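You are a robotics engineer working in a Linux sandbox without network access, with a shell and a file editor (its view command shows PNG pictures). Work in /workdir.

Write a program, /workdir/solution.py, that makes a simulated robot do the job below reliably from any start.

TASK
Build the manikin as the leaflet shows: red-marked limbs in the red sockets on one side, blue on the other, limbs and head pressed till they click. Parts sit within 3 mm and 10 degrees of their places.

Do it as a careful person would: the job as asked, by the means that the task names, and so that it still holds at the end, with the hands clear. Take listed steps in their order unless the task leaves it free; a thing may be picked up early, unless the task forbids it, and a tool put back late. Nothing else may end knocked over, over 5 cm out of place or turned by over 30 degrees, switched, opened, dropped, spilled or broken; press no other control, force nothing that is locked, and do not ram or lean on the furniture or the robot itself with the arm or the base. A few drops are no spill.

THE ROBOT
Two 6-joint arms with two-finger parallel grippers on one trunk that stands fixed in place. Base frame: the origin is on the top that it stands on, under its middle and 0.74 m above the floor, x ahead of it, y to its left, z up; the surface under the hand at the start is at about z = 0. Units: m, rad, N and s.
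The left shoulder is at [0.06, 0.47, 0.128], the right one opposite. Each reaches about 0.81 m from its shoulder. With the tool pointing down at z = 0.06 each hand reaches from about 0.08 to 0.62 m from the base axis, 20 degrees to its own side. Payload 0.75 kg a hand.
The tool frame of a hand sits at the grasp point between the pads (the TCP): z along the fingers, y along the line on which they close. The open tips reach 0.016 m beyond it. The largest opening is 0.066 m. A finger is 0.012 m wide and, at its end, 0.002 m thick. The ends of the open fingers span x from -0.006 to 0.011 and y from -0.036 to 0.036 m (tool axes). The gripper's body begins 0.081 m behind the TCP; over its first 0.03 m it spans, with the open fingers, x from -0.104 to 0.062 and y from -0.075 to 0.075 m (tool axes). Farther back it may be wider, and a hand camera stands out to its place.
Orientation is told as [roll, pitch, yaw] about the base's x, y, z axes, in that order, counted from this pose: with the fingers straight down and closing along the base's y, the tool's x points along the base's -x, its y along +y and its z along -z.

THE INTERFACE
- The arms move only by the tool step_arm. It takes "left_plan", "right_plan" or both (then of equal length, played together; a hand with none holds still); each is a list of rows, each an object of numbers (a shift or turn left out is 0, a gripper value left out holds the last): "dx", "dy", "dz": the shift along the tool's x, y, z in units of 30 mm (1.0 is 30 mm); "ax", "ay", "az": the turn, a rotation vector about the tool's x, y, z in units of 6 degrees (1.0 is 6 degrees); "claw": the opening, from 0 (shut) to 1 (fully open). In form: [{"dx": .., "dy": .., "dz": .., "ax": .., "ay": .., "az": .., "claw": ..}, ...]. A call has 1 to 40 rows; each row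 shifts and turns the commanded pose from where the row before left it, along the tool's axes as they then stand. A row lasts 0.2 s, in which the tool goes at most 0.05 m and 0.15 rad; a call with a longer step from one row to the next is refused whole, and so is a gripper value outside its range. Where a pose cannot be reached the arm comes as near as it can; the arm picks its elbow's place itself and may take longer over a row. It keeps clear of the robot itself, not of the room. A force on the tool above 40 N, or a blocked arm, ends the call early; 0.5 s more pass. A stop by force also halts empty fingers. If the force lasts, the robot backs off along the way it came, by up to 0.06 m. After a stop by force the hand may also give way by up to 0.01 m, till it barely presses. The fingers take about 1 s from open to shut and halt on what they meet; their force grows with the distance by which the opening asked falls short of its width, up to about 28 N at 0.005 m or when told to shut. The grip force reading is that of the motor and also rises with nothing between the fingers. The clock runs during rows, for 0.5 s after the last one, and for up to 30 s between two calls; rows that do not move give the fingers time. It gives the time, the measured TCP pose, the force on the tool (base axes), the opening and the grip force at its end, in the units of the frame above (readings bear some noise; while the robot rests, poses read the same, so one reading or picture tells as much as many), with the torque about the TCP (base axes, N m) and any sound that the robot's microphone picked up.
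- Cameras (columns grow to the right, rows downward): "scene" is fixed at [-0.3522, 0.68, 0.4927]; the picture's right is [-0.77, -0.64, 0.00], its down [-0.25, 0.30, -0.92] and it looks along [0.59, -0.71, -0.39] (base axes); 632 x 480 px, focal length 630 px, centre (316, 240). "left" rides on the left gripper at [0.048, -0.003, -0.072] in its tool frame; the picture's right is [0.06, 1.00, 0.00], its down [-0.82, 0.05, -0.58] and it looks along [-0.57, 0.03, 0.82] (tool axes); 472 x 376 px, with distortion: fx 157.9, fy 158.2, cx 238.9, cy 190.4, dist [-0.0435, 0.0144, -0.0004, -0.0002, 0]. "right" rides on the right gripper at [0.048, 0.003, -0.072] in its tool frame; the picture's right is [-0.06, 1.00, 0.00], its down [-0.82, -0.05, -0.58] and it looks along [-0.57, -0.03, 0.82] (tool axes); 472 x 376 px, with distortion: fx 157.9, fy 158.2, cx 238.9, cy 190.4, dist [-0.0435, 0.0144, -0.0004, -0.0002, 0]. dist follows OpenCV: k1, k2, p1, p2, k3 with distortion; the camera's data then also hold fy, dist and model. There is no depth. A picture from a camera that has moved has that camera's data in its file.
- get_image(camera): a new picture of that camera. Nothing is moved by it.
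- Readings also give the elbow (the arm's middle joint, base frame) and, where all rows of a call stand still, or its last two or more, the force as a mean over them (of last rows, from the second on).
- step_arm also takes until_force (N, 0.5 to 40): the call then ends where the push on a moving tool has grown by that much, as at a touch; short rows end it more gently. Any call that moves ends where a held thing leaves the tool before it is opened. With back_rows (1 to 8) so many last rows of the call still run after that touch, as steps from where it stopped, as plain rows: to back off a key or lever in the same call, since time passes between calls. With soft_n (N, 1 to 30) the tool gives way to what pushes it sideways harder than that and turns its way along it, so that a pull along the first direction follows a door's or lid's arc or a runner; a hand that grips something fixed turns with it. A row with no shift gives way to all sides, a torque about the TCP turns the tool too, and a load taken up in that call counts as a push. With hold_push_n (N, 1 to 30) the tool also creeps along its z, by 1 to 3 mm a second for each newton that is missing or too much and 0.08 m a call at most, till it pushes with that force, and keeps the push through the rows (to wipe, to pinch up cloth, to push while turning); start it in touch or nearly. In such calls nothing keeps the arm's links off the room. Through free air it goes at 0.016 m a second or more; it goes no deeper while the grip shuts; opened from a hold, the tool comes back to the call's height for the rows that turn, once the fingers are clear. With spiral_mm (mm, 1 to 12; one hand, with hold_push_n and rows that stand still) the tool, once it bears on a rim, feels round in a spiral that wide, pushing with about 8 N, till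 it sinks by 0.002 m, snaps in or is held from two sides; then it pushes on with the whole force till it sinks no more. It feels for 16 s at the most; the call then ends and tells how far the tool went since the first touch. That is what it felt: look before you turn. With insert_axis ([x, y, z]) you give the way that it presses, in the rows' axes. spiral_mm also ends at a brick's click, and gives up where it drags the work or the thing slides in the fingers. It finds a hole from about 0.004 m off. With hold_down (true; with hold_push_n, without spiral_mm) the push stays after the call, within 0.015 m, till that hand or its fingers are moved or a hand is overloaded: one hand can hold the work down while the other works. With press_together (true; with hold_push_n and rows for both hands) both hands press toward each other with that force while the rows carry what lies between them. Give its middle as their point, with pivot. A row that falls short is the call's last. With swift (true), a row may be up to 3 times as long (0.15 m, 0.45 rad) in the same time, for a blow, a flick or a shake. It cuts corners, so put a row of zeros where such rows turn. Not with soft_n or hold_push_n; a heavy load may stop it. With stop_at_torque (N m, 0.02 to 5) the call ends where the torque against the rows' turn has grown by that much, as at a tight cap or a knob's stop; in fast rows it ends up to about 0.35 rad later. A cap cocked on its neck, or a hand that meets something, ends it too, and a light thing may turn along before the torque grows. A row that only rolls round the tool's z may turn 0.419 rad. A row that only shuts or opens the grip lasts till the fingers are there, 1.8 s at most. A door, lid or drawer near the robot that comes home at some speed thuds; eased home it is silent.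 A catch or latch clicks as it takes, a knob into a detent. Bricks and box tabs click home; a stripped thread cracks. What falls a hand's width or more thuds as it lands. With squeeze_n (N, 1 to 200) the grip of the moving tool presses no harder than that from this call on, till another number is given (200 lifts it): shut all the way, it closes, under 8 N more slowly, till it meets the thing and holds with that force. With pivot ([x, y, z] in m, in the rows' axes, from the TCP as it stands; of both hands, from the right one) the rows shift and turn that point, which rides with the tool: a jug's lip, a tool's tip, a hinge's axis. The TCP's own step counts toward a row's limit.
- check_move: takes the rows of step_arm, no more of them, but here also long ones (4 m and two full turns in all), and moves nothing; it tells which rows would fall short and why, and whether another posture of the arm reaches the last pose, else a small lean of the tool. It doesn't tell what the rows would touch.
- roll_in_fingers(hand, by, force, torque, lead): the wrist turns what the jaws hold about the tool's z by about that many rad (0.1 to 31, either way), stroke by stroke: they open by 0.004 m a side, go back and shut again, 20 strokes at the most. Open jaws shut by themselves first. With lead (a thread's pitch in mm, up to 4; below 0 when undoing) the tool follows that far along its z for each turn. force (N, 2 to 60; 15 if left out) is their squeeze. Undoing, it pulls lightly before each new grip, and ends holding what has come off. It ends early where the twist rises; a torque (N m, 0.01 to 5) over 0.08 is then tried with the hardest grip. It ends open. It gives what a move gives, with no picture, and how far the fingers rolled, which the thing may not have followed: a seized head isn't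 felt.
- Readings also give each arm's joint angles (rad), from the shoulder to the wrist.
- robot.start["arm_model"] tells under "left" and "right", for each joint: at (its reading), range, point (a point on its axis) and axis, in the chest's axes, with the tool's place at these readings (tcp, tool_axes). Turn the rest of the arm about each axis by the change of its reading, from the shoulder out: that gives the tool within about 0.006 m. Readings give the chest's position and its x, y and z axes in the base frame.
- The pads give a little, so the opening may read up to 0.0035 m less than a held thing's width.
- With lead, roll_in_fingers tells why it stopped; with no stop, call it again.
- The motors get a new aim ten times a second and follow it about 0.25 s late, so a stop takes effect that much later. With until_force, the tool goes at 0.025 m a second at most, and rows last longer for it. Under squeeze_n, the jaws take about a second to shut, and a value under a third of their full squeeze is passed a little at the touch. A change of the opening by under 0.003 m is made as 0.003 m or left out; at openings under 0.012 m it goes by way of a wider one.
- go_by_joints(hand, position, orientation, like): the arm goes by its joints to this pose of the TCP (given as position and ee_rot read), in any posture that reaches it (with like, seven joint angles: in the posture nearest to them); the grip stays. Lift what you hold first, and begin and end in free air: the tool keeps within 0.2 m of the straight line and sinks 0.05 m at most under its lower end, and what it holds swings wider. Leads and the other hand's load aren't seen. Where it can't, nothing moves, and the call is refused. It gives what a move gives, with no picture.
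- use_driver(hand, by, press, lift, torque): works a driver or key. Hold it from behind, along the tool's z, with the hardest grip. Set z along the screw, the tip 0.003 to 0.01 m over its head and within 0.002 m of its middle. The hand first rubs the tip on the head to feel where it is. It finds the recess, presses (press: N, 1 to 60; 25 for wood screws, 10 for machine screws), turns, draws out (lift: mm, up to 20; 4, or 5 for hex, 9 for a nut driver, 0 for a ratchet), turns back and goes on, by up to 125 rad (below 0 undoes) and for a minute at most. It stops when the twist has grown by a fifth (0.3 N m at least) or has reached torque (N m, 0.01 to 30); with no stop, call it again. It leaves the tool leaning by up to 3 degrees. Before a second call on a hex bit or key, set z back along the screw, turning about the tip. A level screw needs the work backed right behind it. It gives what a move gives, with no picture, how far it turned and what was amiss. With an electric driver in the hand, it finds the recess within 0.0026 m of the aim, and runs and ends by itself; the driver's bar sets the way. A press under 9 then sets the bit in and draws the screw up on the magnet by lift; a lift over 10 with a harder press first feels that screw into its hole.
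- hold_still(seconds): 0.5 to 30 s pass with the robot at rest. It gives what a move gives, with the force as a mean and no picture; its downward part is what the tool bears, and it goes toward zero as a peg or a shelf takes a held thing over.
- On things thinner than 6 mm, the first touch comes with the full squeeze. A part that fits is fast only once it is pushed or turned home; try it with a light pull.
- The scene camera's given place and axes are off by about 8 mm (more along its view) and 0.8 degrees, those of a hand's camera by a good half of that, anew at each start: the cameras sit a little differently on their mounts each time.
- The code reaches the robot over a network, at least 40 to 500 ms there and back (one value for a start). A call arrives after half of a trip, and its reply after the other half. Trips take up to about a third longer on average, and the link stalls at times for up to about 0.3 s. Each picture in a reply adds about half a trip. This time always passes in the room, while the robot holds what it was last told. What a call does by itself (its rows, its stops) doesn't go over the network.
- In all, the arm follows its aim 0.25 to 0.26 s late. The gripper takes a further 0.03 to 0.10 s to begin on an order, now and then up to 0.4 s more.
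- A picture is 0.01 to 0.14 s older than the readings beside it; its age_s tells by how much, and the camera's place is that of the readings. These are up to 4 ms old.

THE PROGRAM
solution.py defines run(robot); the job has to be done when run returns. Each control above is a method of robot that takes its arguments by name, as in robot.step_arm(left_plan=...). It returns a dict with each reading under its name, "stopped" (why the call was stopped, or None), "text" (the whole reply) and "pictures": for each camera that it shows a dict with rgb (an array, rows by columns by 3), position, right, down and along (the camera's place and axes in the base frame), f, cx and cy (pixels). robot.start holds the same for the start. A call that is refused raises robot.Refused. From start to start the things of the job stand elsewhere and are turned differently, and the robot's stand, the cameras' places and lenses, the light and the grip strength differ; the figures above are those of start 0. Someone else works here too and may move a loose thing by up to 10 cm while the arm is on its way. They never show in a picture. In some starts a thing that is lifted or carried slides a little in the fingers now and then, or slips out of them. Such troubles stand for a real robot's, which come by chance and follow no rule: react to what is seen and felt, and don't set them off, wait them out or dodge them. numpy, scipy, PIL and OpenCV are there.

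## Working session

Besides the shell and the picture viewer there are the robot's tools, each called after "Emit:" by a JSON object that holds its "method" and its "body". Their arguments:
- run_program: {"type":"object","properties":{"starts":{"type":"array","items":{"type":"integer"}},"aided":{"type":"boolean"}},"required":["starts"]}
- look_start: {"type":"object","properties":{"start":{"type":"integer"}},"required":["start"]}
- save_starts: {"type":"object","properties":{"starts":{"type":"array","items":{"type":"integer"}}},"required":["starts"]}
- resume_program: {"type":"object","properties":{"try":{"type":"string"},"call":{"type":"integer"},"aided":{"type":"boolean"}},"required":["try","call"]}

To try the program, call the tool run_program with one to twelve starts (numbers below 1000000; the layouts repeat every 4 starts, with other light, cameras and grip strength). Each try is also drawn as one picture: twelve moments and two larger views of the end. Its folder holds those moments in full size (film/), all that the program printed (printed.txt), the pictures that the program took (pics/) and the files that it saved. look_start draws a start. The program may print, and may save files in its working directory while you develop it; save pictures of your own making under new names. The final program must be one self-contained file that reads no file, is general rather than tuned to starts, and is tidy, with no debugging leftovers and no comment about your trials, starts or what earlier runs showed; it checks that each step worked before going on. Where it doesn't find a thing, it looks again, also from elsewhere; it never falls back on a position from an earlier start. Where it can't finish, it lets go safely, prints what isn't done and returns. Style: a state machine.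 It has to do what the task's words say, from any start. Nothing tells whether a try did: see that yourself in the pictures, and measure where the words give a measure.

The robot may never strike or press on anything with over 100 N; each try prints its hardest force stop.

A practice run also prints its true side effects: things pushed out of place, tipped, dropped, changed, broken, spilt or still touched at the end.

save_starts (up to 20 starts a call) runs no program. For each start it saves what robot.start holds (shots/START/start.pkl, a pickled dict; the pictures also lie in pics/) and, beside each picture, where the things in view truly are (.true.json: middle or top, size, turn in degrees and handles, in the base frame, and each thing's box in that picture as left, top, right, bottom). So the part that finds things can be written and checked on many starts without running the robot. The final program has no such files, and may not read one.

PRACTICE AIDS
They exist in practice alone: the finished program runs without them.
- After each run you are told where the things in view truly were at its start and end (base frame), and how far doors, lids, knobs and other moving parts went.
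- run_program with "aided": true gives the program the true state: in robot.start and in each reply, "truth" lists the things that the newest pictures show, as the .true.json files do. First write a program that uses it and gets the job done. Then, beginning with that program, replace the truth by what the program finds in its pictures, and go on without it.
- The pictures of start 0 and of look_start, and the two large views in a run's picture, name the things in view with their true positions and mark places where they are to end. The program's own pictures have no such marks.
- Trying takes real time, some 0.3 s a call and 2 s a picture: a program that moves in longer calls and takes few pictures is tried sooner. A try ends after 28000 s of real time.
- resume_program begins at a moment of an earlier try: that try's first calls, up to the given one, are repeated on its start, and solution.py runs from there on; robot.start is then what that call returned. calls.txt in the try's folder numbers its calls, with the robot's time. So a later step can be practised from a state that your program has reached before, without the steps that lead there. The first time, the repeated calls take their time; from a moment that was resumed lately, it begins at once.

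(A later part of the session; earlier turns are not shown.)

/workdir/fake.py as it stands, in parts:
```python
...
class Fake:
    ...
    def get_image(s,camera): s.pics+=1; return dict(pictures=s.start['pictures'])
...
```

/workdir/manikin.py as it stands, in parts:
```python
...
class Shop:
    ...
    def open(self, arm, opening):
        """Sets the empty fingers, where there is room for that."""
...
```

```bash
cd /workdir && awk '$4=="step_arm"{n++} n>=726 && n<=750 {printf "call %s t=%s %s (step %d)\n",$1,$2,$4,n}' runs/042_start83/calls.txt; cat stub.py; cat build.py; cat dj.py | head -120
```

```text
call 1043 t=2079.5 step_arm (step 726)
call 1044 t=2080.5 step_arm (step 727)
call 1045 t=2080.8 get_image (step 727)
call 1046 t=2084.2 step_arm (step 728)
call 1047 t=2085.2 step_arm (step 729)
call 1048 t=2085.4 get_image (step 729)
call 1049 t=2090.8 step_arm (step 730)
call 1050 t=2094.2 step_arm (step 731)
call 1051 t=2095.2 step_arm (step 732)
call 1052 t=2095.5 get_image (step 732)
call 1053 t=2098.8 step_arm (step 733)
call 1054 t=2099.8 step_arm (step 734)
call 1055 t=2100.1 get_image (step 734)
call 1056 t=2105.3 step_arm (step 735)
call 1057 t=2106.2 step_arm (step 736)
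call 1058 t=2106.6 get_image (step 736)
call 1059 t=2110.5 step_arm (step 737)
call 1060 t=2111.5 step_arm (step 738)
call 1061 t=2111.8 get_image (step 738)
call 1062 t=2115.2 step_arm (step 739)
call 1063 t=2116.2 step_arm (step 740)
call 1064 t=2116.4 get_image (step 740)
call 1065 t=2121.0 step_arm (step 741)
call 1066 t=2122.0 step_arm (step 742)
call 1067 t=2122.3 get_image (step 742)
call 1068 t=2127.8 step_arm (step 743)
call 1069 t=2128.8 step_arm (step 744)
call 1070 t=2129.0 get_image (step 744)
call 1071 t=2134.3 step_arm (step 745)
call 1072 t=2135.5 step_arm (step 746)
call 1073 t=2135.7 get_image (step 746)
call 1074 t=2139.9 step_arm (step 747)
call 1075 t=2140.9 step_arm (step 748)
call 1076 t=2141.1 get_image (step 748)
call 1077 t=2145.1 step_arm (step 749)
call 1078 t=2146.1 step_arm (step 750)
call 1079 t=2146.3 get_image (step 750)
import sys
a=sys.argv[1] if len(sys.argv)>1 else "go(robot,{})"
open('/workdir/solution.py','w').write("import sys; sys.path.insert(0,'/workdir')\nfrom modes import *\ndef run(robot): "+a+"\n")
import glob,sys
txt=''.join(open(f).read() for f in sorted(glob.glob('/workdir/src/*.py')))
open('/workdir/manikin.py','w').write(txt)
if len(sys.argv)>1: open('/workdir/solution.py','w').write(txt)
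# dev wrapper round Job: logs, truth, checkpoints
from dv import *
import manikin as M, traceback
class Log:
    """robot proxy that counts calls and logs"""
    def __init__(s,robot,start=None,n=0):
        s._r=robot; s.start=start or robot.start; s.n=n; s.Refused=robot.Refused; s.truth={}; s.limit=n+2500; s.last=s.start
    def __getattr__(s,k):
        f=getattr(s._r,k)
        def g(**kw):
            s.n+=1
            if s.n>s.limit: raise RuntimeError('call limit')
            r=f(**kw)
            for t in r.get('truth') or []:
                n=NAMES.get(t['name'],t['name'])
                if n=='limb holder': n='red holder' if t['centre'][1]>.03 else 'blue holder'
                o=s.truth.get(n); s.truth[n]=t
                if o and n!=getattr(s,'busy',None) and (norm(np.subtract(o['centre'],t['centre']))>.004 or abs(o['tilt']-t['tilt'])>6): print('!!MOVED #%d'%s.n,n,o['centre'],o['yaw'],o['tilt'],'->',t['centre'],t['yaw'],t['tilt'])
            if k!='get_image':
                s.last=r; x=[y for y in news(r) if not y.startswith('stops so far')]; o={a:b for a,b in kw.items() if not a.endswith('_plan') and a!='insert_axis'}
                sd='left' if 'left_plan' in kw else 'right'
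                if x or o: print('      #%d t%.0f'%(s.n,r['time']),sd[0],o or '','F',r[sd+'_ft_force'],'w',r[sd+'_gripper_width'],*[y.replace('; the commanded pose is now the measured one','*') for y in x])
            return r
        return g
def f1(x): return np.array2string(np.asarray(x),precision=1,suppress_small=True,separator=' ').replace('  ',' ').replace('[ ','[')
M.Way.__new__.__defaults__=(None,)
SKIP=('views','arms','things','arm','R','first','state','log','sounds','t0')
FITS_=[None]
_fit=M.fit
def fit_(*a,**k):
    FITS_[0]=_fit(*a,**k); return FITS_[0]
M.fit=fit_
class DJob(Job):
    def __init__(s,robot,resume=None):
        sys.stdout=open('out.txt','w',buffering=1); s.state=''; s.first='begin'; s.log=open('log.pkl','wb')
        if resume:
            ck=pickle.load(open(f'/workdir/runs/{resume[0]}/ck/{resume[1]}.pkl','rb')); s.R=Log(robot,ck['start'],ck['n'])
        else: s.R=Log(robot)
        super().__init__(s.R)
        if resume:
            for a,d in zip(s.arms,ck['arms']): a.rig.correct(d['errors']); a.rig.cast=d['cast']; a.read(ck.get('reply') or d['reply']); a.rest=d.get('rest',a.q); a.sent=d.get('sent'); a.load=d['load'] and s.things[d['load'][0]].at(d['load'][1])
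            s.things={n:(s.things.get(n) or UNKNOWN).at(T) for n,T in ck['things'].items()}; s.__dict__.update(ck['misc']); s.sounds+=ck['sounds']; s.R.truth=ck['truth']; s.R.last=ck.get('reply')
            if ck['arm'] is not None: s.arm=s.arms[ck['arm']]
            s.first=ck['state']
        pickle.dump(s.R.start,s.log)
    def save(s,state):
        os.makedirs('ck',exist_ok=True); st=dict(s.R.start); st['pictures']={k:{a:b for a,b in v.items() if a!='rgb'} for k,v in st['pictures'].items()}
        pickle.dump(dict(start=st,n=s.R.n,state=state,arm=s.arms.index(s.arm) if s.arm else None,sounds=s.sounds,reply={k:v for k,v in s.R.last.items() if k not in('pictures','arm_model')},truth=s.R.truth,
          arms=[dict(errors=a.rig.errors,cast=a.rig.cast,rest=a.rest,sent=a.sent,load=a.load and (a.load.name,a.load.pose)) for a in s.arms],
          things={n:t.pose for n,t in s.things.items()},misc={k:v for k,v in s.__dict__.items() if k not in SKIP}),open(f'ck/{s.R.n}.pkl','wb'))
    def look(s,arm):
        v=super().look(arm); o=s.other(arm); v.tag='%d'%s.R.n
        pickle.dump(dict(tag=v.tag,state=s.state,name=s.name or '',side=arm.side,rgb=v.rgb,q=v.q,opening=v.opening,focal=v.focal,centre=v.centre,dist=v.dist,other=(o.q,o.opening),tools={a.side:T for a,T in v.tools.items()},truth=dict(s.R.truth),scene={t.name:t.pose for t in s.scene()}),s.log); s.log.flush()
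        return v
    def noted(s,views):
        pickle.dump(dict(tags=[v.tag for v in views],then=[v.then for v in views],scene={t.name:t.pose for t in s.scene()},errors=[a.rig.errors for a in s.arms],casts=[a.rig.cast for a in s.arms]),s.log); s.log.flush()
    def tru(s,name,T):
        t=s.R.truth.get(name)
        if not t or name not in SHAPES: return ''
        P=np.vstack([x.vertices for x in SHAPES[name]]); c=apply(T,(P.min(0)+P.max(0))/2)
        return 'vs truth %s yaw %.0f tilt %.1f/%d'%(f1(1000*(c-t['centre'])),wrap(bearing(T[:3,0])-t['yaw']*DEG)/DEG,tilt_of(T)/DEG,t['tilt'])
    def refit(s,views,spreads,*a,**k):
        T={t.name:t.pose for t in s.scene()}; r=super().refit(views,spreads,*a,**k); s.noted(views)
        for n,f in zip(spreads,FITS_[0]): print('   fit',n,','.join(v.tag for v in views),'%.2f/%d'%f[1:],f1(mm(gap(f.pose,T[n]))),s.tru(n,f.pose))
        return r
    def locate(s,views):
        r=super().locate(views); s.noted(views)
        for n in s.standing(): print('   found',n,s.tru(n,s.things[n].pose))
        return r
    def locate_fallen(s,name,views):
        r=super().locate_fallen(name,views); s.noted(views); print('   fallen',name,r,len(views),f1(1000*s.things[name].pose[:3,3]),s.tru(name,s.things[name].pose)); return r
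    def square(s):
        r=super().square(); T=s.R.truth
        if T: print('   askew %.1f beyond %.1f'%(bearing((inv(s.place_of("chest"))@s.things["chest"].pose)[:3,0])/DEG,s.beyond/DEG),[(T[k]['centre'][:2],T[k]['yaw']) for k in('stand','chest','red arm','blue arm')])
        return r
    def rising(s,*a):
        r=super().rising(*a); print('   rising',a[0].name,'%.2f'%r); return r
    def recover(s,e):
        print('TROUBLE #%d'%s.R.n,s.state,s.name,e)
        for a in s.arms: s.look(a)
        s.R.get_image(camera='scene'); print('  truth',s.R.truth.get(s.name))
        return super().recover(e) if s.setbacks<s.patience else None
    def play(s,state=None,until=None,patience=0):
        state=getattr(s,state or s.first); t0=time.time(); s.patience=patience; SKIP_=SKIP
        while state:
            s.R.busy=next((x.load.name for x in s.arms if x.load),None) or (s.name if state.__name__ in('take','take_over','check','push','regrasp') else None)
            s.state=state.__name__; s.save(s.state); a=s.arm; x=''
            if a and a.load and s.state in('insert','press','release'): x='off '+f1(mm(gap(inv(s.place_of(s.name)@s.turn)@a.tool@a.load.pose,pose())))
            if s.state=='reach': G=s.grasp.tool; x='%s %s h%.0f t%.0f m%.1f q%s'%(a.side,'final' if s.grasp.final else 'spare %s'%f1(1000*G[:3,3]),bearing(-G[:3,0]+G[:3,2])/DEG,np.arccos(min(1,-G[2,2]))/DEG,s.way.merit*1e3,f1(s.way.postures[0]))
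            print('#%d'%s.R.n,s.state,s.name or '','t%.0f real%.0f'%(s.R.last['time'],time.time()-t0),'w%.1f'%(a.opening*1e3) if a else '',x)
            if until and until(s): break
            try: state=state()
            except Trouble as e: state=s.recover(e)
            except Exception: print('CRASH',traceback.format_exc()); break
        print('END',s.built,s.faults)
_settle=Arm.settle
def settle(a,T,*x,**k):
    n=a.link.robot.n; r=_settle(a,T,*x,**k); print('    settle',a.link.robot.n-n,f1(mm(gap(a.tool,T)))); return r
Arm.settle=settle
_move=dj_move=Arm.move
def move(a,T,*x,**k):
    r=_move(a,T,*x,**k); e=mm(gap(a.tool,T))
    if sys._getframe(1).f_code.co_name!='settle': print('    move #%d'%a.link.robot.n,a.side[0],f1(e),'F',f1(a.force),'w%.1f'%(a.opening*1e3),'' if r else 'FAILED')
    return r
Arm.move=move
_lean=dj_lean=Arm.lean
def lean(a,q,p,f):
    r=_lean(a,q,p,f); print('    lean #%d'%a.link.robot.n,f,f1(mm(gap(a.tool,a.rig.tool(q)))),'F',f1(a.force),'w%.1f'%(a.opening*1e3)); return r
Arm.lean=lean
def load(run,tags=None):
    """views of a run, with .things"""
    f=open(f'/workdir/runs/{run}/log.pkl','rb'); start=pickle.load(f); L={}; rigs={k:Rig(start,k) for k in SIDES}
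    while True:
        try: e=pickle.load(f)
        except Exception: break
        if 'tag' in e:
            if tags is None or int(e['tag']) in tags: L[e['tag']]=e
        else:
            for t,th in zip(e['tags'],e.get('then') or [{}]*99):
                if t in L: L[t]['scene']={n:th.get(n,pose())@T for n,T in e['scene'].items()}
```

```bash
cd /workdir && cat src/35_plan.py src/40_grasp.py src/45_look.py
```

```text
# ---------------------------------------------------------------- keeping clear

LINK_RADII = (0.075, 0.06, 0.04, 0.04)      # pedestal, upper arm, forearm, wrist
PEDESTAL_RADIUS = 0.12      # low down, the robot refuses to bring a hand nearer to its pedestal's axis
SWEEP = np.array([0.6, 0.6, 0.5, 0.25, 0.25, 0.12])       # how far each joint swings the hand, in m a radian
WIDE = 0.04     # clearances are not told beyond this
ROOMY = 0.015   # room enough for an arm on its way
AMPLE = 0.01    # room enough for fingers that are placed with care


def link_ends(rig, q):
    tool, points, _ = rig.true.forward(q)
    return tool, np.array([points[1] * FLAT, points[1], points[2], points[4], tool[:3, 3] - 0.15 * tool[:3, 2]])


def arm_things(rig, q, opening):
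    """A whole arm as things that are in the way."""
    tool, ends = link_ends(rig, q)
    links = [Solid(np.vstack([ball(a, radius), ball(b, radius)])[::5], "robot")
             for a, b, radius in zip(ends, ends[1:], LINK_RADII)]
    return hand_things(tool, opening) + [Thing("camera", HAND_CAMERA, tool, 0.012), Thing("arm", links, pose(), 0.02)]


class Room:
    """The space that one arm has, with its fingers at some opening and perhaps a load (posed in the tool's frame)."""

    def __init__(self, rig, things):
        self.rig, self.hand, self.opening = rig, [], 0.0
        self.points = np.vstack([apply(thing.pose, thing.skin()) for thing in things])
        self.tree = cKDTree(self.points)

    def having(self, opening, load=None):
        room, opening = copy(self), min(opening, FULL_OPENING)
        room.hand = [(T, solid, 0.0) for T in finger_poses(opening) for solid in FINGER]
        room.hand += [(pose(), solid, 0.003) for solid in PALM + HAND_CAMERA]
        room.hand += [(load.pose, solid, 0.0) for solid in load.solids] if load else []
        room.opening = opening
        return room

    def hand_clearance(self, tool, extra=()):
        near = self.points[self.tree.query_ball_point(apply(tool, (0, 0, -0.04)), 0.17 + WIDE, return_sorted=False)]
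        least = WIDE
        for T, solid, pad in self.hand:
            T = tool @ T
            offsets = near - apply(T, solid.middle)
            close = near[np.einsum("ij,ij->i", offsets, offsets) < (solid.radius + pad + least) ** 2]
            height = (solid.vertices @ T[2, :3]).min() + T[2, 3] - pad
            least = min(least, 4 * height, height + 0.006)      # the table is where it is thought to be
            if len(close):
                least = min(least, solid.distance((close - T[:3, 3]) @ T[:3, :3]).min() - pad)
            for centres, radius in extra:
                local = (centres - T[:3, 3]) @ T[:3, :3]
                if solid.distance(local).min() - radius < least:
                    least = min(least, norm(solid.surface(0.012)[:, None] - local).min() - radius - pad)
        return least

    def clearance(self, q):
        tool, ends = link_ends(self.rig, q)
        balls = [np.linspace(a, b, n) for a, b, n in zip(ends, ends[1:], (3, 7, 9, 3))]
        least = min(norm(balls[3][:, None] - balls[i]).min() - LINK_RADII[i] - LINK_RADII[3] for i in (0, 1))
        least = min(least, norm((ends[3] - ends[1])[:2]) - 0.08)     # over its own shoulder the wrist is hard to steer
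        for centres, radius in zip(balls[1:], LINK_RADII[1:]):
            distance = self.tree.query(centres, distance_upper_bound=radius + WIDE + 0.01)[0]
            least = min(least, distance.min() - radius - 0.008, centres[:, 2].min() - radius - 0.008)
        for (_, y, z), radius in ((tool[:3, 3], 0.04), (apply(tool, (0, 0, -0.11)), 0.11)):     # furniture stands beside the table
            least = min(least, max(0.57 - abs(y), z - 0.15) - radius)
        if norm(tool[:3, 3]) < 0.22:        # the robot refuses to bring its fingers near its trunk, as it reckons them
            for finger in hand_things(self.rig.chain.forward(q)[0], self.opening)[:2]:
                least = min(least, 2 * (norm(apply(finger.pose, finger.skin())[:, :2]).min() - 0.064))
        return min(least, self.hand_clearance(tool, [(balls[0][:2], PEDESTAL_RADIUS), *zip(balls[:2], LINK_RADII)]))

    def porch(self, q):
        """The joint readings with the most room that a short straight way from these leads to, without getting tighter."""
        tool, here = self.rig.tool(q), self.clearance(q)
        side, back, best = tool[:3, 1], -tool[:3, 2], (here, q)
        directions = [UP, back, UP + back, back * FLAT, UP + side, UP - side] + list(loft([(0.1, 1)], sides=8)) * int(here < 0)
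        for direction in unit(directions) if here < ROOMY else []:
            step = q
            for distance in np.arange(0.01, 0.085, 0.01):
                step = self.rig.solve(shifted(tool, distance * direction), step)
                room = -1 if step is None else self.clearance(step)
                if room < here - 0.001:
                    break
                best = max(best, (min(room, ROOMY + 0.004) - 0.02 * distance, step), key=lambda entry: entry[0])
        return best[1]

    def reach(self, start, goal, margin):
        """How much of the straight way between two joint readings keeps the margin, as a share."""
        length, share, good = max(np.abs(goal - start) @ SWEEP, 1e-6), 0.0, 0.0
        while True:
            q = start + share * (goal - start)
            spare = self.clearance(q) - margin(q)
            if spare < 0 or share == 1:
                return good if spare < 0 else 1.0
            good, share = share, min(1.0, share + (1.5 * spare + 0.008) / length)

    def margin(self, start, goal, most):
        """How much room a way has to keep at some joint readings; near its ends it can't have much more than they have."""
        ends = [(q, self.clearance(q) - 0.001) for q in (start, goal)]
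        return lambda q: min(most, *(least + 0.05 * np.abs(q - end) @ SWEEP for end, least in ends))

    def route(self, start, goal, seed=0):
        """Corners of a free way between two joint readings, or None; two random trees grow till they meet."""
        margin = self.margin(start, goal, ROOMY)
        if self.reach(start, goal, margin) == 1:
            return [start, goal]
        random = np.random.default_rng(seed)
        trees = [[[start]], [[goal]]]

        def grow(tree, towards):
            way = min(tree, key=lambda way: np.abs(way[-1] - towards) @ SWEEP)
            share = self.reach(way[-1], towards, margin)
            tree.append(way + [way[-1] + share * (towards - way[-1])])
            return share

        for turn in range(240):
            this, that = trees[turn % 2], trees[1 - turn % 2]
            towards = start + random.random() * (goal - start) + random.normal(size=6) * (0.25 + turn / 300)
            if grow(this, np.clip(towards + (0, -0.25, -0.1, 0, 0, 0), *self.rig.limits.T)) > 0 and grow(that, this[-1][-1]) == 1:
                way, corners = trees[0][-1] + trees[1][-1][-2::-1], [start]
                while len(way) > 1:
                    far = next(i for i in range(len(way) - 1, 0, -1) if i == 1 or self.reach(way[0], way[i], margin) == 1)
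                    way = way[far:]
                    corners.append(way[0])
                return corners
        return None

    def peak(self, corners):
        """How high the tool gets on a way."""
        return max(self.rig.tool(q)[2, 3] for a, b in zip(corners, corners[1:]) for q in np.linspace(a, b, 4))

    def lowered(self, corners):
        """The way with its corners drawn in and down."""
        corners, random, margin = list(corners), np.random.default_rng(0), self.margin(corners[0], corners[-1], 1.6 * ROOMY)

        def cost(way):
            return self.peak(way) + 0.2 * (np.abs(np.diff(way, axis=0)) @ SWEEP).sum()

        for _, i in product(range(80), range(1, len(corners) - 1)):
            before, corner, after = corners[i - 1:i + 2]
            drawn = corner + random.uniform(0, 0.4) * (before + random.random() * (after - before) - corner)
            drawn = np.clip(drawn + 0.08 * random.normal(size=6), *self.rig.limits.T)
            if cost([before, drawn, after]) < cost([before, corner, after]):
                if all(self.reach(end, drawn, margin) == 1 for end in (before, after)):
                    corners[i] = drawn
        return corners

    def low_route(self, start, goal):
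        """A route from which a load would not fall far, or None."""
        ways = []
        for seed in range(4):
            corners = self.route(start, goal, seed)
            ways += [self.lowered(corners)] if corners else []
            if not ways or self.peak(ways[-1]) < self.peak([start, goal]) + 0.08:
                break
        return min(ways, key=self.peak, default=None)


# ---------------------------------------------------------------- choosing a grasp

SLACK = 0.005       # how much wider than a part the fingers leave it
BACK = pose((0, 0, -0.045))

# Ways to hold a part, in millimetres and degrees: a point between the pads, the part's width there, how far up the pads
# that point lies, the fingers' headings and tilts about an axis of the part, and what clearance it is worth to avoid them.
Hold = namedtuple("Hold", "point width depth headings tilts cost axis", defaults=(0, UP))
Way = namedtuple("Way", "merit clearance postures")


class Grasp(namedtuple("Grasp", "tool width cost clearance final", defaults=(0.0, AMPLE, False))):
    """The tool's pose in the part's frame and the width between the pads; a final grasp places the part with that clearance."""

    @property
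    def opening(self):
        """How wide the fingers come at the part."""
        return self.width + (0.018 if self.final else 0.011)


class Part:
    """How a part is taken and where it goes, in millimetres and degrees."""

    def __init__(self, name, host, place, rise, holds, spares, push, firm=16, give=9, entry=8, clicks=False, holder=None):
        self.name = name
        self.host, self.place = host, pose(np.array(place) / 1000)      # the place is in the host's frame
        self.rise = rise / 1000         # how far above its place it is just free
        self.holds = holds              # by these it is put in its place
        self.spares = spares            # by these it is only picked up or passed on
        self.spot = np.array(push[0]) / 1000        # where it is pushed
        self.over, self.tilts = push[1:]            # how far the fingers reach over that spot, and their tilts
        self.firm = firm                # how many newtons it can be pressed with while it is held
        self.give = give / 1000         # how far the arm may be held back before the part counts as blocked
        self.entry = entry / 1000       # how deep it has to go to be surely in
        self.clicks, self.holder = clicks, holder
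        self.turns = [flat_pose(0, 0, 0, a * DEG) for a in (range(0, 360, 15) if name in ROUND else [0])]

    @lru_cache
    def grasps(self, spare):
        """The grasps at which only the pads touch the part."""
        room, grasps = Room(None, [Thing(self.name, SHAPES[self.name], pose(UP))]), []
        for point, width, depth, headings, tilts, cost, axis in self.spares if spare else self.holds:
            for heading, tilt in product(headings, tilts):
                R = towards(axis) @ aim(heading * DEG, tilt * DEG)
                grasp = Grasp(pose((point - R @ (4, 0, depth)) / 1000, R), width / 1000, cost / 1000, final=not spare)
                holding, around, tool = room.having(grasp.width + 0.003), room.having(grasp.opening), pose(UP) @ grasp.tool
                if holding.hand_clearance(tool) > 0 and around.hand_clearance(tool @ BACK) > 0.003:
                    grasps.append(grasp)
        return grasps

    def pushes(self):
        """Tool poses, in the part's frame, at which the underside of the shut fingers lies on it."""
        for heading, tilt in product(AROUND, self.tilts):
            R = aim(heading * DEG, tilt * DEG)
            yield pose(self.spot - R @ (10 + 0.19 * self.over, 0, 16 - self.over) / 1000, R)


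def limb_holds(name, places):
    """Holds all round a limb, each given by a segment, the share of its length, the width there and a cost."""
    joints = JOINTS[name]
    return [Hold(joints[i] + share * (joints[i + 1] - joints[i]), width, 11, range(0, 360, 12), (-115, -90, -65, 65, 90, 115),
                 cost, joints[i + 1] - joints[i]) for i, share, width, cost in places]


def body_holds(hold, height=None):
    """A hold from all sides in its plane, and one by the top and the bottom."""
    tilts = range(-180, 180, 15)
    holds = [hold._replace(tilts=tilts)]
    return holds + [Hold((0, 0, height / 2), height, 8, (90, 270), tilts, axis=(1, 0, 0))] if height else holds


def askew_hold(hold, angle, width):
    """A hold of an oval part that is turned to either side, for where the fingers have no room otherwise."""
    return hold._replace(width=width, headings=(-angle, angle, 180 - angle, 180 + angle), tilts=range(-75, 76, 15), cost=angle / 8)


AROUND = range(0, 360, 10)
ALONG_LEG = (0, 0.25, 16, 3), (0, 0.6, 20, 0), (1, 0, 18, 2), (1, 0.68, 25, 0), (1, 1, 22, 3)
ALONG_ARM = (0, 0, 19, 2), (0, 0.55, 16, 0), (1, 0.4, 15, 0), (2, 0.45, 14, 2)
# No leg is held with the rod between the fingers; across its bend the pads would swing the blue leg round.
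RED_KNEE = Hold(JOINTS["red leg"][1], 18, 10, range(-110, 131, 10), (52, 60, 68, 76))
BLUE_KNEE = Hold(JOINTS["blue leg"][1], 18, 9, [*range(74, 135, 10), *range(254, 305, 10)], (45, 52, 60, 68), axis=(-15, 7, 113))
PELVIS = Hold((0, 0, 15), 39, 7, (0, 180), range(42, 62, 3))
WAIST = Hold((0, 0, 11), 34, 9, [0], (35, 42, 50))
CHEST = Hold((0, 0, 38), 42, 6, (0, 180), range(15, 65, 2))
NECK = Hold((0, 0, 10), 20, 10, [0], (20, 28, 36))
HEAD = Hold((0, 0, 23), 33, 7, [0], (20, 30, 40, 50))
LEVEL = dict(tilts=(60, 70, 80), cost=5)
PARTS = {part.name: part for part in (      # in the order of the leaflet
    Part("red leg", "stand", (-19.4, -4.5, 19.5), 12, [RED_KNEE], limb_holds("red leg", ALONG_LEG),
         ((0.7, 3.5, 138.7), 7, [79]), firm=22, clicks=True, holder="red holder"),
    Part("blue leg", "stand", (34.1, -12.6, 19.5), 12, [BLUE_KNEE, BLUE_KNEE._replace(headings=range(0, 301, 10), cost=4)],
         limb_holds("blue leg", ALONG_LEG), ((-15.7, 12.9, 139.2), 7, [79]), firm=22, clicks=True, holder="blue holder"),
    Part("pelvis", "stand", (0, 0, 160.5), 136.5, [PELVIS],
         body_holds(PELVIS, 32) + [askew_hold(PELVIS, 25, 42.5), askew_hold(PELVIS, 45, 49)], ((14, 0, 32), 0, (40, 60))),
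    Part("waist", "stand", (0, 0, 193), 104, [WAIST, WAIST._replace(**LEVEL)], body_holds(WAIST, 18), ((11, 0, 18), 0, (40, 60))),
    Part("chest", "stand", (0, 0, 211), 86, [CHEST],
         body_holds(CHEST, 58) + [askew_hold(CHEST, 25, 46)], ((11, 0, 57), 0, (40, 60))),
    Part("neck", "stand", (0, 0, 269), 28, [NECK, NECK._replace(**LEVEL)], body_holds(NECK, 15), ((8, 0, 15), 0, (40, 60))),
    Part("head", "stand", (0, 0, 284), 13, [HEAD, HEAD._replace(**LEVEL)], body_holds(HEAD),
         ((0, 0, 40), 12, [79]), firm=4, entry=3.5, clicks=True),
    Part("blue arm", "chest", (33.1, 0, 43), 14.5, [Hold((8.5, -1.7, 11), 19, 9, range(160, 201, 5), range(20, 71, 10))],
         limb_holds("blue arm", ALONG_ARM), ((8.5, -1.7, 19.1), 7, [79]), firm=10, give=6, clicks=True, holder="blue holder"),
    Part("red arm", "chest", (-33.1, 0, 43), 14.5, [Hold((-2, -0.8, 11), 19, 9, range(-15, 16, 5), range(70, 101, 5))],
         limb_holds("red arm", ALONG_ARM), ((-2, -0.8, 19.3), 7, [79]), give=6, clicks=True, holder="red holder"))}
STOWED = {"red leg": pose((0.045, 0, 0.02)), "blue leg": pose((-0.045, 0, 0.02), rot((0, -0.04, 0))),       # in their holders
          "red arm": pose((-0.04, 0, 0.105), rot((0, -0.02, 0))), "blue arm": pose((0.04, 0, 0.105), rot((0, 0.02, 0)))}
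FOREARM = [pose((-0.0545, 0, 0.049), aim(0, tilt * DEG)) @ pose((-0.004, 0, -0.008)) for tilt in range(50, 131, 20)]
FOREARM_WIDTH = 0.0145
NO_WAY = Way(-1.0, -1.0, None)


def clear_way(stops, grasp, enough=-1.0, tightest=0.0):
    """The better way through (room, tool pose) stops, if none is too tight and its merit is enough.

    The merit is the least clearance, less the grasp's cost and something for joints near a limit or a dead point.
    """
    best, rig, options = NO_WAY, stops[0][0].rig, []
    for _, tool in stops:
        options.append(rig.postures(tool))
        if not options[-1]:
            return NO_WAY
    for q in sorted(options[0], key=lambda q: abs(q[3])):
        way = [q]
        for choices in options[1:]:
            way.append(min(choices, key=lambda q: np.abs(q - way[-1]).max()))
        way = np.array(way)
        bend, leeway = np.abs(way[:, 4]).min(), np.minimum(way - rig.limits[:, 0], rig.limits[:, 1] - way).min()
        if bend < 0.15 or np.abs(np.diff(way, axis=0)).max() > 0.8:
            continue
        cost = grasp.cost + 0.0002 * abs(q[3]) + np.maximum((0.7 - bend, 0.2 - leeway, 1 - way[:, 2].min()), 0) @ (0.003, 0.02, 0.008)
        least, needed = grasp.clearance, max(tightest, enough + cost, best.merit + cost)
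        for (room, _), q in zip(stops, way):
            least = min(least, room.clearance(q)) if least > needed else least
        if least > needed:
            best = Way(least - cost, least, way)
    return best


def best_way(options, enough=-1.0, tightest=0.0):
    """Of several (label, stops, grasp), the label and the way with the most merit."""
    best = None, NO_WAY
    for label, stops, grasp in options:
        way = clear_way(stops, grasp, max(enough, best[1].merit), tightest)
        best = (label, way) if way.merit > best[1].merit else best
    return best


def beside(held, grasps, margin):
    """Those of the grasps by which a hand can take the part from the other hand, and that one can then draw back."""
    giver = pose(UP) @ held.tool
    room = Room(None, hand_things(giver, held.width + SLACK) + [Thing("camera", HAND_CAMERA, giver, 0.012)])
    for grasp in grasps:
        holding, around, tool = room.having(grasp.width), room.having(grasp.opening), pose(UP) @ grasp.tool
        stops = (holding, tool), (around, tool), (around, tool @ BACK), (holding, shifted(tool, 0.03 * giver[:3, 2]))
        if all(space.hand_clearance(where) > margin for space, where in stops):
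            yield grasp


def picking(room, where, grasp, lift):
    """Stops of taking a part, in a room without that part."""
    around, holding, tool = room.having(grasp.opening), room.having(grasp.width), where @ grasp.tool
    return [(around, between(tool, tool @ BACK, share)) for share in (1, 0.5, 0)] + [(holding, shifted(tool, UP * lift))]


def placing(room, tool, width, rise):
    """Stops of lowering a part to its place and leaving it, in a room without that part."""
    around, holding = room.having(width + SLACK), room.having(width)
    return ([(holding, shifted(tool, UP * height)) for height in np.linspace(rise + 0.015, 0.005, int(rise / 0.03) + 2)]
            + [(around, between(tool, tool @ BACK, share)) for share in (0, 0.5, 1)])


# ---------------------------------------------------------------- choosing where to look from

# Places of the left hand above all things, with its heading, tilt and spin; the right hand takes their mirror images.
OUTLOOKS = ((0.28, 0.22, 0.35, -140, -10, 0), (0.40, 0.34, 0.35, -170, -10, 0), (0.42, 0.50, 0.35, -80, 10, 0),
            (0.48, 0.44, 0.35, -90, 40, 40), (0.30, 0.46, 0.35, -70, 70, 40), (0.36, 0.48, 0.38, -20, 70, 20),
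            (0.24, 0.36, 0.35, -70, 30, 60), (0.22, 0.10, 0.36, -50, 30, 0), (0.06, 0.10, 0.35, 60, -10, 40),
            (0.06, 0.04, 0.35, -30, 60, -60), (0.06, 0.08, 0.35, -40, 10, -40), (0.06, 0.30, 0.35, -60, 20, -20))
ASIDE = (0.36, 0.49, 0.35, -100, 10, 0)
UNKNOWN = Thing("unknown", solids((cuboid((120, 620), (-330, 330), (0, 300)), "paper")), pose(), 0.015)


def outlook(rig, x, y, z, heading, tilt, spin):
    mirror = 1 if rig.side == "left" else -1
    return pose((x, mirror * y, z), aim(mirror * heading * DEG, tilt * DEG) @ rot(UP * mirror * spin * DEG))


def looking(rig, eye, target, swing=0.0):
    """The tool pose whose camera stands at the eye and sees the target clear of the fingers."""
    line = target - eye
    R = aim(bearing(line) + swing, np.arctan2(norm(line[:2]), -line[2]) - 12 * DEG)
    return pose(eye - R @ rig.mount[:3, 3], R)


def unhidden(eye, points, things):
    """Which of the points can be seen from the eye."""
    depth, seen = norm(points - eye), np.ones(len(points), bool)
    for thing in things:
        origin, rays = apply(inv(thing.pose), eye), unit(points - eye) @ thing.pose[:3, :3]
        for solid in thing.solids:
            seen &= solid.entry(origin, rays) > depth - 0.002
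    return seen


def viewpoints(arm, room, points, things, distances, elevations, other_eyes=()):
    """Joint readings from which the points show, best first: near, unhidden, and across the other lines of sight."""
    target, found = points.mean(0), []
    for distance, elevation, azimuth in product(distances, np.array(elevations) * DEG, np.arange(0, 360, 15) * DEG):
        line = np.r_[np.cos(elevation) * np.array([np.cos(azimuth), np.sin(azimuth)]), np.sin(elevation)]
        eye = target + distance * line
        across = min([min(norm(np.cross(line, unit(other - target))), 0.85) for other in other_eyes], default=1)
        options = [(q, swing) for swing in (0, -0.5, 0.5) for q in arm.rig.postures(looking(arm.rig, eye, target, swing))
                   if abs(q[4]) > 0.25 and across > 0.3]
        worth = across * np.sqrt(distances[0] / distance) * unhidden(eye, points, things).mean() ** 2 if options else 0
        found += [(worth - 0.1 * np.abs(q - arm.q) @ SWEEP - 0.2 * abs(swing), q) for q, swing in options if worth > 0.15]
    return (q for _, q in sorted(found, key=lambda entry: -entry[0]) if room.clearance(q) > 0.013)
```

```bash
cd /workdir && python - <<'E'
import glob,os
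C=[l.split() for l in open('runs/042_start83/calls.txt')]
G=[(int(c[0]),float(c[1])) for c in C if c[3]=='get_image']
P=sorted((int(os.path.basename(f).split('_')[0]),os.path.basename(f)) for f in glob.glob('runs/042_start83/pics/*.png'))
P=[p for p in P if p[0]]
print(len(G),len(P))
for g,p in zip(G,P):
    if 715<p[0]<755: print(g,p)
print([ (c[0],c[1]) for c in C if 672<=int(c[0])<=692])
E
cat modes.py; sed -n 1,60p dv.py
```

```text
464 464
(663, 1164.7) (718, '718_left.png')
(664, 1165.1) (719, '719_right.png')
(668, 1180.4) (724, '724_left.png')
(669, 1180.8) (725, '725_right.png')
(672, 1191.4) (728, '728_left.png')
(673, 1191.8) (729, '729_right.png')
(676, 1198.7) (732, '732_left.png')
(678, 1201.8) (734, '734_left.png')
(690, 1231.9) (747, '747_left.png')
(693, 1236.1) (750, '750_left.png')
(696, 1242.3) (753, '753_left.png')
[('672', '1191.4'), ('673', '1191.8'), ('674', '1197.3'), ('675', '1198.4'), ('676', '1198.7'), ('677', '1201.6'), ('678', '1201.8'), ('679', '1203.3'), ('680', '1204.6'), ('681', '1205.8'), ('682', '1206.9'), ('683', '1209.3'), ('684', '1211.7'), ('685', '1218.9'), ('686', '1225.3'), ('687', '1227.3'), ('688', '1230.7'), ('689', '1231.7'), ('690', '1231.9'), ('691', '1234.9'), ('692', '1235.8')]
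# test modes on top of DJob: forced handovers, forced drops
from dj import *
START=lambda:int(os.getcwd().split('start')[-1])
class Hand(DJob):
    which=('red leg','blue leg','blue arm','red arm')
    def tiers(s,arm):
        t=super().tiers(arm)
        return islice(t,1,None) if s.name in s.which and not s.hands() and not s.tried and sys._getframe(1).f_code.co_name=='choose' else t
class Obl(DJob):
    def tiers(s,arm):
        t=super().tiers(arm)
        if s.part.holder or s.hands() or s.tried or sys._getframe(1).f_code.co_name!='choose': return t
        T=list(t)[-1]; O=[g for g in T if g.cost>.003]
        return iter([O if s.name in('pelvis','chest') else T,T])
class Drop(DJob):
    def plan(s,names):
        s.todo=list(names); s.rng=np.random.default_rng(START()); s.R.limit=6000; M.SETBACKS=25; return s
    def carry(s):
        if s.name not in s.todo: return super().carry()
        s.todo.remove(s.name); arm=s.hands()[s.name]
        if s.rng.random()<.6:
            turn,way=s.way_to_place(Room(arm.rig,s.scene(s.name)),Grasp(inv(arm.load.pose),s.held.width),-.002)
            if way.postures is not None:
                s.park(s.other(arm)); room=s.room(arm); c=room.route(room.porch(arm.q),room.porch(way.postures[0]))
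                if c:
                    path=arm.legs([arm.q,c[0]],.012)+arm.legs(c,.035); arm.follow(path[:int(len(path)*s.rng.uniform(.1,.6))+1])
        print('DROP',s.name,'from',f1(1000*s.thing(s.name).pose[:3,3])); arm.load=None; arm.grip(s.held.width+.015); arm.send([{}]*3); arm.grip(0)
        raise Trouble('dropped')
def go(robot,table):
    m=table.get(START(),None)
    if m is None: DJob(robot).play(patience=5)
    elif m=='obl': Obl(robot).play(patience=6)
    elif m=='hand': Hand(robot).play(patience=5)
    else: Drop(robot).plan(m).play(patience=12)
class Soft(DJob):
    def __init__(s,*a,**k):
        super().__init__(*a,**k)
        for n in('red leg','blue leg'): PARTS[n].firm=4
def legs(robot): Soft(robot).play(patience=3,until=lambda s:len(s.checked)==2)
def sq_exp(robot,run,n):
    s=DJob(robot,(run,n)); s.state='square'; base={k:t.pose for k,t in s.things.items()}; G={}
    tgt=apply(s.things['chest'].pose,np.array([0,0,.118]))
    def ev(label,views):
        for k,T in base.items(): s.things[k].pose=T
        s.refit(views,{"chest":ON_ROD,"stand":ON_TABLE},spread_of(.7,.7,.7,4))
        print('EV',label,'%.1f'%(bearing((inv(s.place_of("chest"))@s.things["chest"].pose)[:3,0])/DEG),s.R.truth['chest']['yaw']-s.R.truth['stand']['yaw'])
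        for k,T in base.items(): s.things[k].pose=T
    for el in((-15,0),(20,35),(55,70)):
        for arm in s.arms:
            s.park(s.other(arm)); G[arm.side,el]=s.spy(arm,tgt,el); ev((arm.side,el),G[arm.side,el])
        ev(('both',el),G['left',el]+G['right',el])
    ev('all',sum(G.values(),[]))
    print('TRUTH',{k:(t['centre'],t['yaw']) for k,t in s.R.truth.items() if k in('stand','chest','red arm','blue arm')})
# dev helpers on top of manikin.py
from manikin import *
import pickle,sys,time,json,os
np.set_printoptions(precision=2,suppress=True,linewidth=200)
def P(x,y,z,head=0,tilt=0,roll=0): return pose([x,y,z],aim(head*DEG,tilt*DEG,roll*DEG))
def mm(g): return np.asarray(g)*np.r_[[1000]*3,[1/DEG]*3][:len(g)]
def news(r): return [l for l in r['text'].split('\n') if not l.startswith(('left_','right_','time','chest','left joints allow','right joints allow'))]
class Dev:
    def __init__(s,robot,start):
        sys.stdout=open('out.txt','w',buffering=1)
        st=pickle.load(open(f'/workdir/shots/{start}/start.pkl','rb')); now=robot.start
        class R:
            def __getattr__(_,k): return st if k=='start' else getattr(robot,k)
        s.robot=robot; s.arms={k:Arm(R(),k) for k in SIDES}; s.log=[]
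        cal=pickle.load(open(f'/workdir/cal{start}.pkl','rb'))
        for k,a in s.arms.items():
            a.rig.errors=cal[k][0]
            if k+'_joint angles' in now: a.read(now)
        s.l,s.r=s.arms['left'],s.arms['right']
    def say(s,a,tag,T=None):
        print(tag,a.side[0],'t',a.reply['time'],'at',a.tool[:3,3]*1000,'' if T is None else mm(gap(a.tool,T)),'F',a.force,'w',a.opening,a.reply[a.side+'_grasp_force'],a.reply['stopped'] or '',*news(a.reply))
    def go(s,a,*Ts,step=.03,tag='go',**kw):
        for T in Ts:
            p=a.line(T,step=step)
            if p is None: print('NO IK',T[:3,3]); return False
            ok=a.follow(p,**kw)
            if not ok: break
        s.say(a,tag,T); return ok
    def snap(s,a,tag):
        g=s.robot.get_image(camera=a.side); o=[b for b in s.arms.values() if b is not a][0]
        s.log.append(dict(cam=a.side,tag=tag,pic=g['pictures'][a.side],r={k:v for k,v in a.reply.items() if k not in('pictures','arm_model')},truth=g.get('truth'),other=(o.q,o.opening)))
        pickle.dump(s.log,open('log.pkl','wb')); return g
def sim(start,side,Ts):
    import dev
    st=pickle.load(open(f'/workdir/shots/{start}/start.pkl','rb'))
    class R: start=st
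    a=Arm(R,side); ch=dev.Chain(st,side); tr=dev.truth(start)
    for i,T in enumerate(Ts):
        p=a.line(T)
        if p is None: print(i,'NO IK'); continue
        a.q=p[-1]; print(i,T[:3,3],'%.3f %s'%min(dev.clearance(dev.spheres(ch,q),tr) for q in p),a.q,'minq5 %.2f'%min(abs(q[4]) for q in p))
def eye_at(eye,target,roll=0,down=15):
    """tool pose whose camera is at eye, target 'down' degrees off the tool z towards the camera axis"""
    d=np.array(target,float)-eye; R=aim(bearing(d),np.arctan2(norm(d[:2]),-d[2])-down*DEG,roll*DEG)
    return pose(np.array(eye)-R@[0.048,0,-0.072],R)
NAMES={'manikin stand':'stand','manikin pelvis':'pelvis','manikin waist ball':'waist','manikin chest':'chest','manikin neck':'neck','manikin head':'head','straight manikin leg':'red leg','bent manikin leg':'blue leg','raised manikin arm':'red arm','hanging manikin arm':'blue arm'}
def leaflet(c,yaw): return Thing('leaflet',solids((cuboid((-210,210),(-97,97),[0])+cuboid((-210,210),(50,60),[265]),'paper')),flat_pose(c[0],c[1],0,yaw),0.012)
def world(s):
    import dev
    tr=dev.truth(s); fp=lambda n:flat_pose(*tr[n]['centre'][:2],0,tr[n]['yaw']*DEG)
    W={a:fp(b) for a,b in(('stand','stand'),('pelvis','pelvis'),('waist','waist ball'),('neck','neck'),('head','head'),('chest','chest'),('red holder','limb holderL'),('blue holder','limb holderR'))}
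    F=pickle.load(open('/workdir/shape2.pkl','rb'))[1]
    for a,b,h,hh in(('red leg','straight leg','red holder','limb holderL'),('red arm','raised arm','red holder','limb holderL'),('blue leg','bent leg','blue holder','limb holderR'),('blue arm','hanging arm','blue holder','limb holderR')): W[a]=shifted(W[h]@inv(F[h])@F[a],UP*F[h][2,3])
    W={n:Thing(n,SHAPES[n],T) for n,T in W.items()}
    W['leaflet']=leaflet(tr['leaflet']['centre'],tr['leaflet']['yaw']*DEG); W['trunk']=Thing('trunk',TRUNK,pose(),.012)
    return W
class Exp(Dev):
    """experiments with the true world"""
    def __init__(s,robot,start):
        super().__init__(robot,start); s.W=world(start); s.held={}
```

```bash
cd /workdir && cat > solution.py <<'E'
def run(robot):
    print("\n".join(l for l in robot.start["text"].splitlines() if not l.startswith(("right_", "chest"))))
    for camera in ("scene", "left", "right"):
        robot.get_image(camera=camera)
E
```

```text
(no output)
```

Emit:
{"method": "resume_program", "body": {"try": "042_start83", "call": 684, "aided": true}}

```text
start 83: the program ran to its end; ended at 1213 s after 3 calls; force stops 0; side effects: mk arm red is still touched; picture: runs/043_start83/film.png
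truly, at the start (base frame, m): manikin stand middle [0.282, 0.024, 0.149], turned -93.0 degrees; manikin pelvis middle [0.166, -0.008, 0.016], turned -77.0 degrees; manikin waist ball middle [0.108, 0.078, 0.009], turned -115.0 degrees; manikin chest middle [0.154, 0.269, 0.029], turned -79.0 degrees; manikin neck middle [0.164, -0.104, 0.008], turned -115.0 degrees; straight manikin leg middle [0.316, 0.171, 0.084], turned -56.0 degrees; bent manikin leg middle [0.287, -0.147, 0.084], turned -114.0 degrees; raised manikin arm middle [0.254, 0.268, 0.15], turned -56.0 degrees; hanging manikin arm middle [0.231, -0.256, 0.07], turned -114.0 degrees; manikin head middle [0.152, -0.272, 0.02], turned -74.0 degrees; leaflet middle [0.509, 0.065, 0.133], turned -87.0 degrees; limb holder middle [0.262, -0.198, 0.053], turned -114.0 degrees; limb holder middle [0.293, 0.209, 0.053], turned -56.0 degrees
truly, at the end (base frame, m): manikin stand middle [0.283, 0.023, 0.149], turned -97.0 degrees; manikin pelvis middle [0.283, 0.023, 0.177], turned -96.0 degrees; manikin waist ball middle [0.283, 0.022, 0.202], turned -36.0 degrees; manikin chest middle [0.283, 0.023, 0.24], turned -97.0 degrees; manikin neck middle [0.283, 0.023, 0.277], turned -139.0 degrees; straight manikin leg middle [0.279, 0.042, 0.084], turned -98.0 degrees; bent manikin leg middle [0.269, -0.001, 0.084], turned -98.0 degrees; raised manikin arm middle [0.26, 0.274, 0.152], turned -64.0 degrees; hanging manikin arm middle [0.269, -0.035, 0.219], turned -97.0 degrees; manikin head middle [0.283, 0.023, 0.304], turned 31.0 degrees; limb holder middle [0.288, 0.21, 0.054], turned -62.0 degrees; leaflet middle [0.509, 0.065, 0.133], turned -87.0 degrees; ink pad middle [0.065, -0.72, 0.147], turned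 -90.0 degrees; limb holder middle [0.263, -0.201, 0.053], turned -115.0 degrees
time: 1211.7
left_position: [0.2807, 0.2567, 0.1502]
left_ee_rot: [0.033, -1.281, -1.12]
left_ft_force: [-4.5, 1.6, 6.0]
left_moment: [0.29, 0.45, 0.23]
left_gripper_width: 0.002
left_grasp_force: 17.4
left_joint angles: [0.323, -0.414, 0.0, 2.803, -1.134, -0.82, 0.691]
left_elbow: [-0.003, 0.4911, 0.427]
left joints allow a turn about the tool's z of: [3.665, -2.269]
stopped in row 6 (left hand): the held thing left the tool; the commanded pose is now the measured one
```

```bash
cd /workdir && ls runs/043_start83/pics runs/043_start83/film | head -30; python - <<'E'
import glob,cv2,numpy as np,json
F=sorted(glob.glob('runs/043_start83/pics/*.png'))
F=[f for f in F if not f.split('/')[-1].startswith('000')][-3:]
print(F)
ims=[]
for f in F:
    im=cv2.imread(f)
    if 'scene' not in f: im=np.ascontiguousarray(im[::-1,::-1])
    ims.append(cv2.resize(im,(632,480)))
cv2.imwrite('v/m.png',np.hstack(ims[:2]))
E
```

```text
runs/043_start83/film:
00_0s.png
01_37s.png
02_74s.png
03_119s.png
04_196s.png
05_284s.png
06_445s.png
07_612s.png
08_808s.png
09_947s.png
10_1108s.png
11_1213s.png

runs/043_start83/pics:
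742_scene.json
742_scene.png
743_left.json
743_left.png
744_right.json
744_right.png
['runs/043_start83/pics/742_scene.png', 'runs/043_start83/pics/743_left.png', 'runs/043_start83/pics/744_right.png']
```

View /workdir/v/m.png

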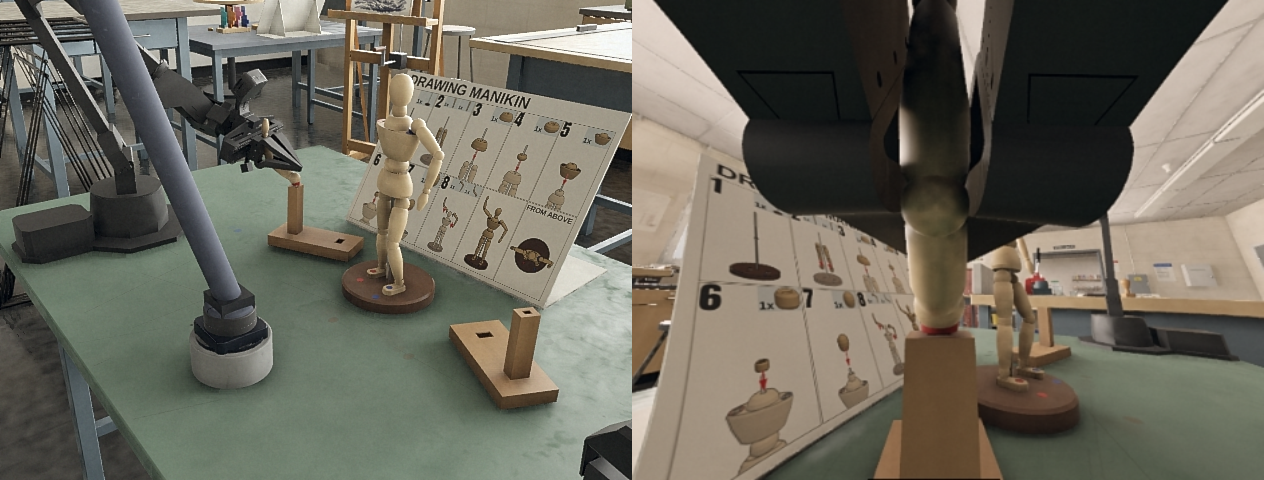

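```bash
cd /workdir && cp solution_v3.py solution.py && grep -n "class Trouble" -A4 src/*.py && sed -n 1,40p src/10_geometry.py && grep -n "^class Thing" -A48 src/*.py | cut -d- -f3- | cut -c1-170 && grep -n "^def joined" -A10 src/*.py && cat ed.py
```

```text
src/10_geometry.py:28:class Trouble(Exception):
src/10_geometry.py-29-    """A step that did not work."""
src/10_geometry.py-30-
src/10_geometry.py-31-
src/10_geometry.py-32-# ---------------------------------------------------------------- geometry
"""Builds the manikin in the leaflet's order: legs, pelvis, waist, chest, neck, head, arms.

The hand cameras survey the table, which also calibrates both arms. All things are measured by laying the outlines of
their shapes on the edges in the pictures. The job is a state machine (see Job), which takes each part through

    choose -> reach -> take -> carry -> align -> insert -> press -> release -> check

with detours by regrasp, offer and take_over (a better grip), withdraw (a miss) and push (not yet home).
Any trouble leads back to survey and seek, which find all things anew; square, nudge and finish end the job.
"""
from collections import namedtuple
from copy import copy
from functools import lru_cache
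from itertools import islice, product

import cv2
import numpy as np
from scipy import sparse
from scipy.spatial import ConvexHull, cKDTree
from scipy.spatial.transform import Rotation

SIDES = ("left", "right")
DEG = np.pi / 180
UP, FLAT = np.array([0.0, 0.0, 1.0]), np.array([1.0, 1.0, 0.0])
TOOL_DOWN = np.diag([-1.0, 1.0, -1.0])


class Trouble(Exception):
    """A step that did not work."""


# ---------------------------------------------------------------- geometry

def rot(vector):
    return cv2.Rodrigues(np.asarray(vector, float))[0]


def rotvec(matrix):
    return Rotation.from_matrix(matrix).as_rotvec()

src/17_models.py:97:class Thing:
    """Solids that move as one, and where they are believed to be."""

    def __init__(self, name, shape, where=pose(), spacing=0.004):
        self.name, self.solids, self.pose, self.spacing = name, shape, where, spacing

    @property
    def corners(self):
        return np.vstack([solid.vertices for solid in self.solids])

    @property
    def middle(self):
        return (self.corners.min(0) + self.corners.max(0)) / 2

    @property
    def radius(self):
        return norm(self.corners - self.middle).max()

    def at(self, where):
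        return Thing(self.name, self.solids, where, self.spacing)

    def distance(self, points):
        local = apply(inv(self.pose), points)
        return np.min([solid.distance(local) for solid in self.solids], 0)

    def skin(self):
        """Points all over it, in its own frame."""
        return np.vstack([solid.surface(self.spacing) for solid in self.solids])


def joined(thing, others):
    """The thing with the others as parts of it."""
    parts = [Solid(apply(inv(thing.pose) @ other.pose, solid.vertices), solid.material) for other in others for solid in other.solids]
    return Thing(thing.name, thing.solids + parts, thing.pose)


def finger_poses(opening):
    return [pose((0, sign * opening / 2, 0), np.diag([1, sign, 1])) for sign in (1, -1)]


def hand_things(tool, opening):
    return [Thing("finger", FINGER, tool @ T, 0.008) for T in finger_poses(opening)] + [Thing("palm", PALM, tool, 0.012)]
src/17_models.py:127:def joined(thing, others):
src/17_models.py-128-    """The thing with the others as parts of it."""
src/17_models.py-129-    parts = [Solid(apply(inv(thing.pose) @ other.pose, solid.vertices), solid.material) for other in others for solid in other.solids]
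src/17_models.py-130-    return Thing(thing.name, thing.solids + parts, thing.pose)
src/17_models.py-131-
src/17_models.py-132-
src/17_models.py-133-def finger_poses(opening):
src/17_models.py-134-    return [pose((0, sign * opening / 2, 0), np.diag([1, sign, 1])) for sign in (1, -1)]
src/17_models.py-135-
src/17_models.py-136-
src/17_models.py-137-def hand_things(tool, opening):
def sub(f,a,b):
    f='/workdir/src/'+f+('' if f.endswith('.py') else '.py') if not f.startswith('/') else f
    t=open(f).read(); assert t.count(a)==1,(f,a,t.count(a)); open(f,'w').write(t.replace(a,b))
def between(f,a,b,new):
    """replace from marker a up to (not including) marker b"""
    f='/workdir/src/'+f+('' if f.endswith('.py') else '.py') if not f.startswith('/') else f
    t=open(f).read(); i=t.index(a); j=t.index(b,i+1) if b else len(t); open(f,'w').write(t[:i]+new+t[j:])
```

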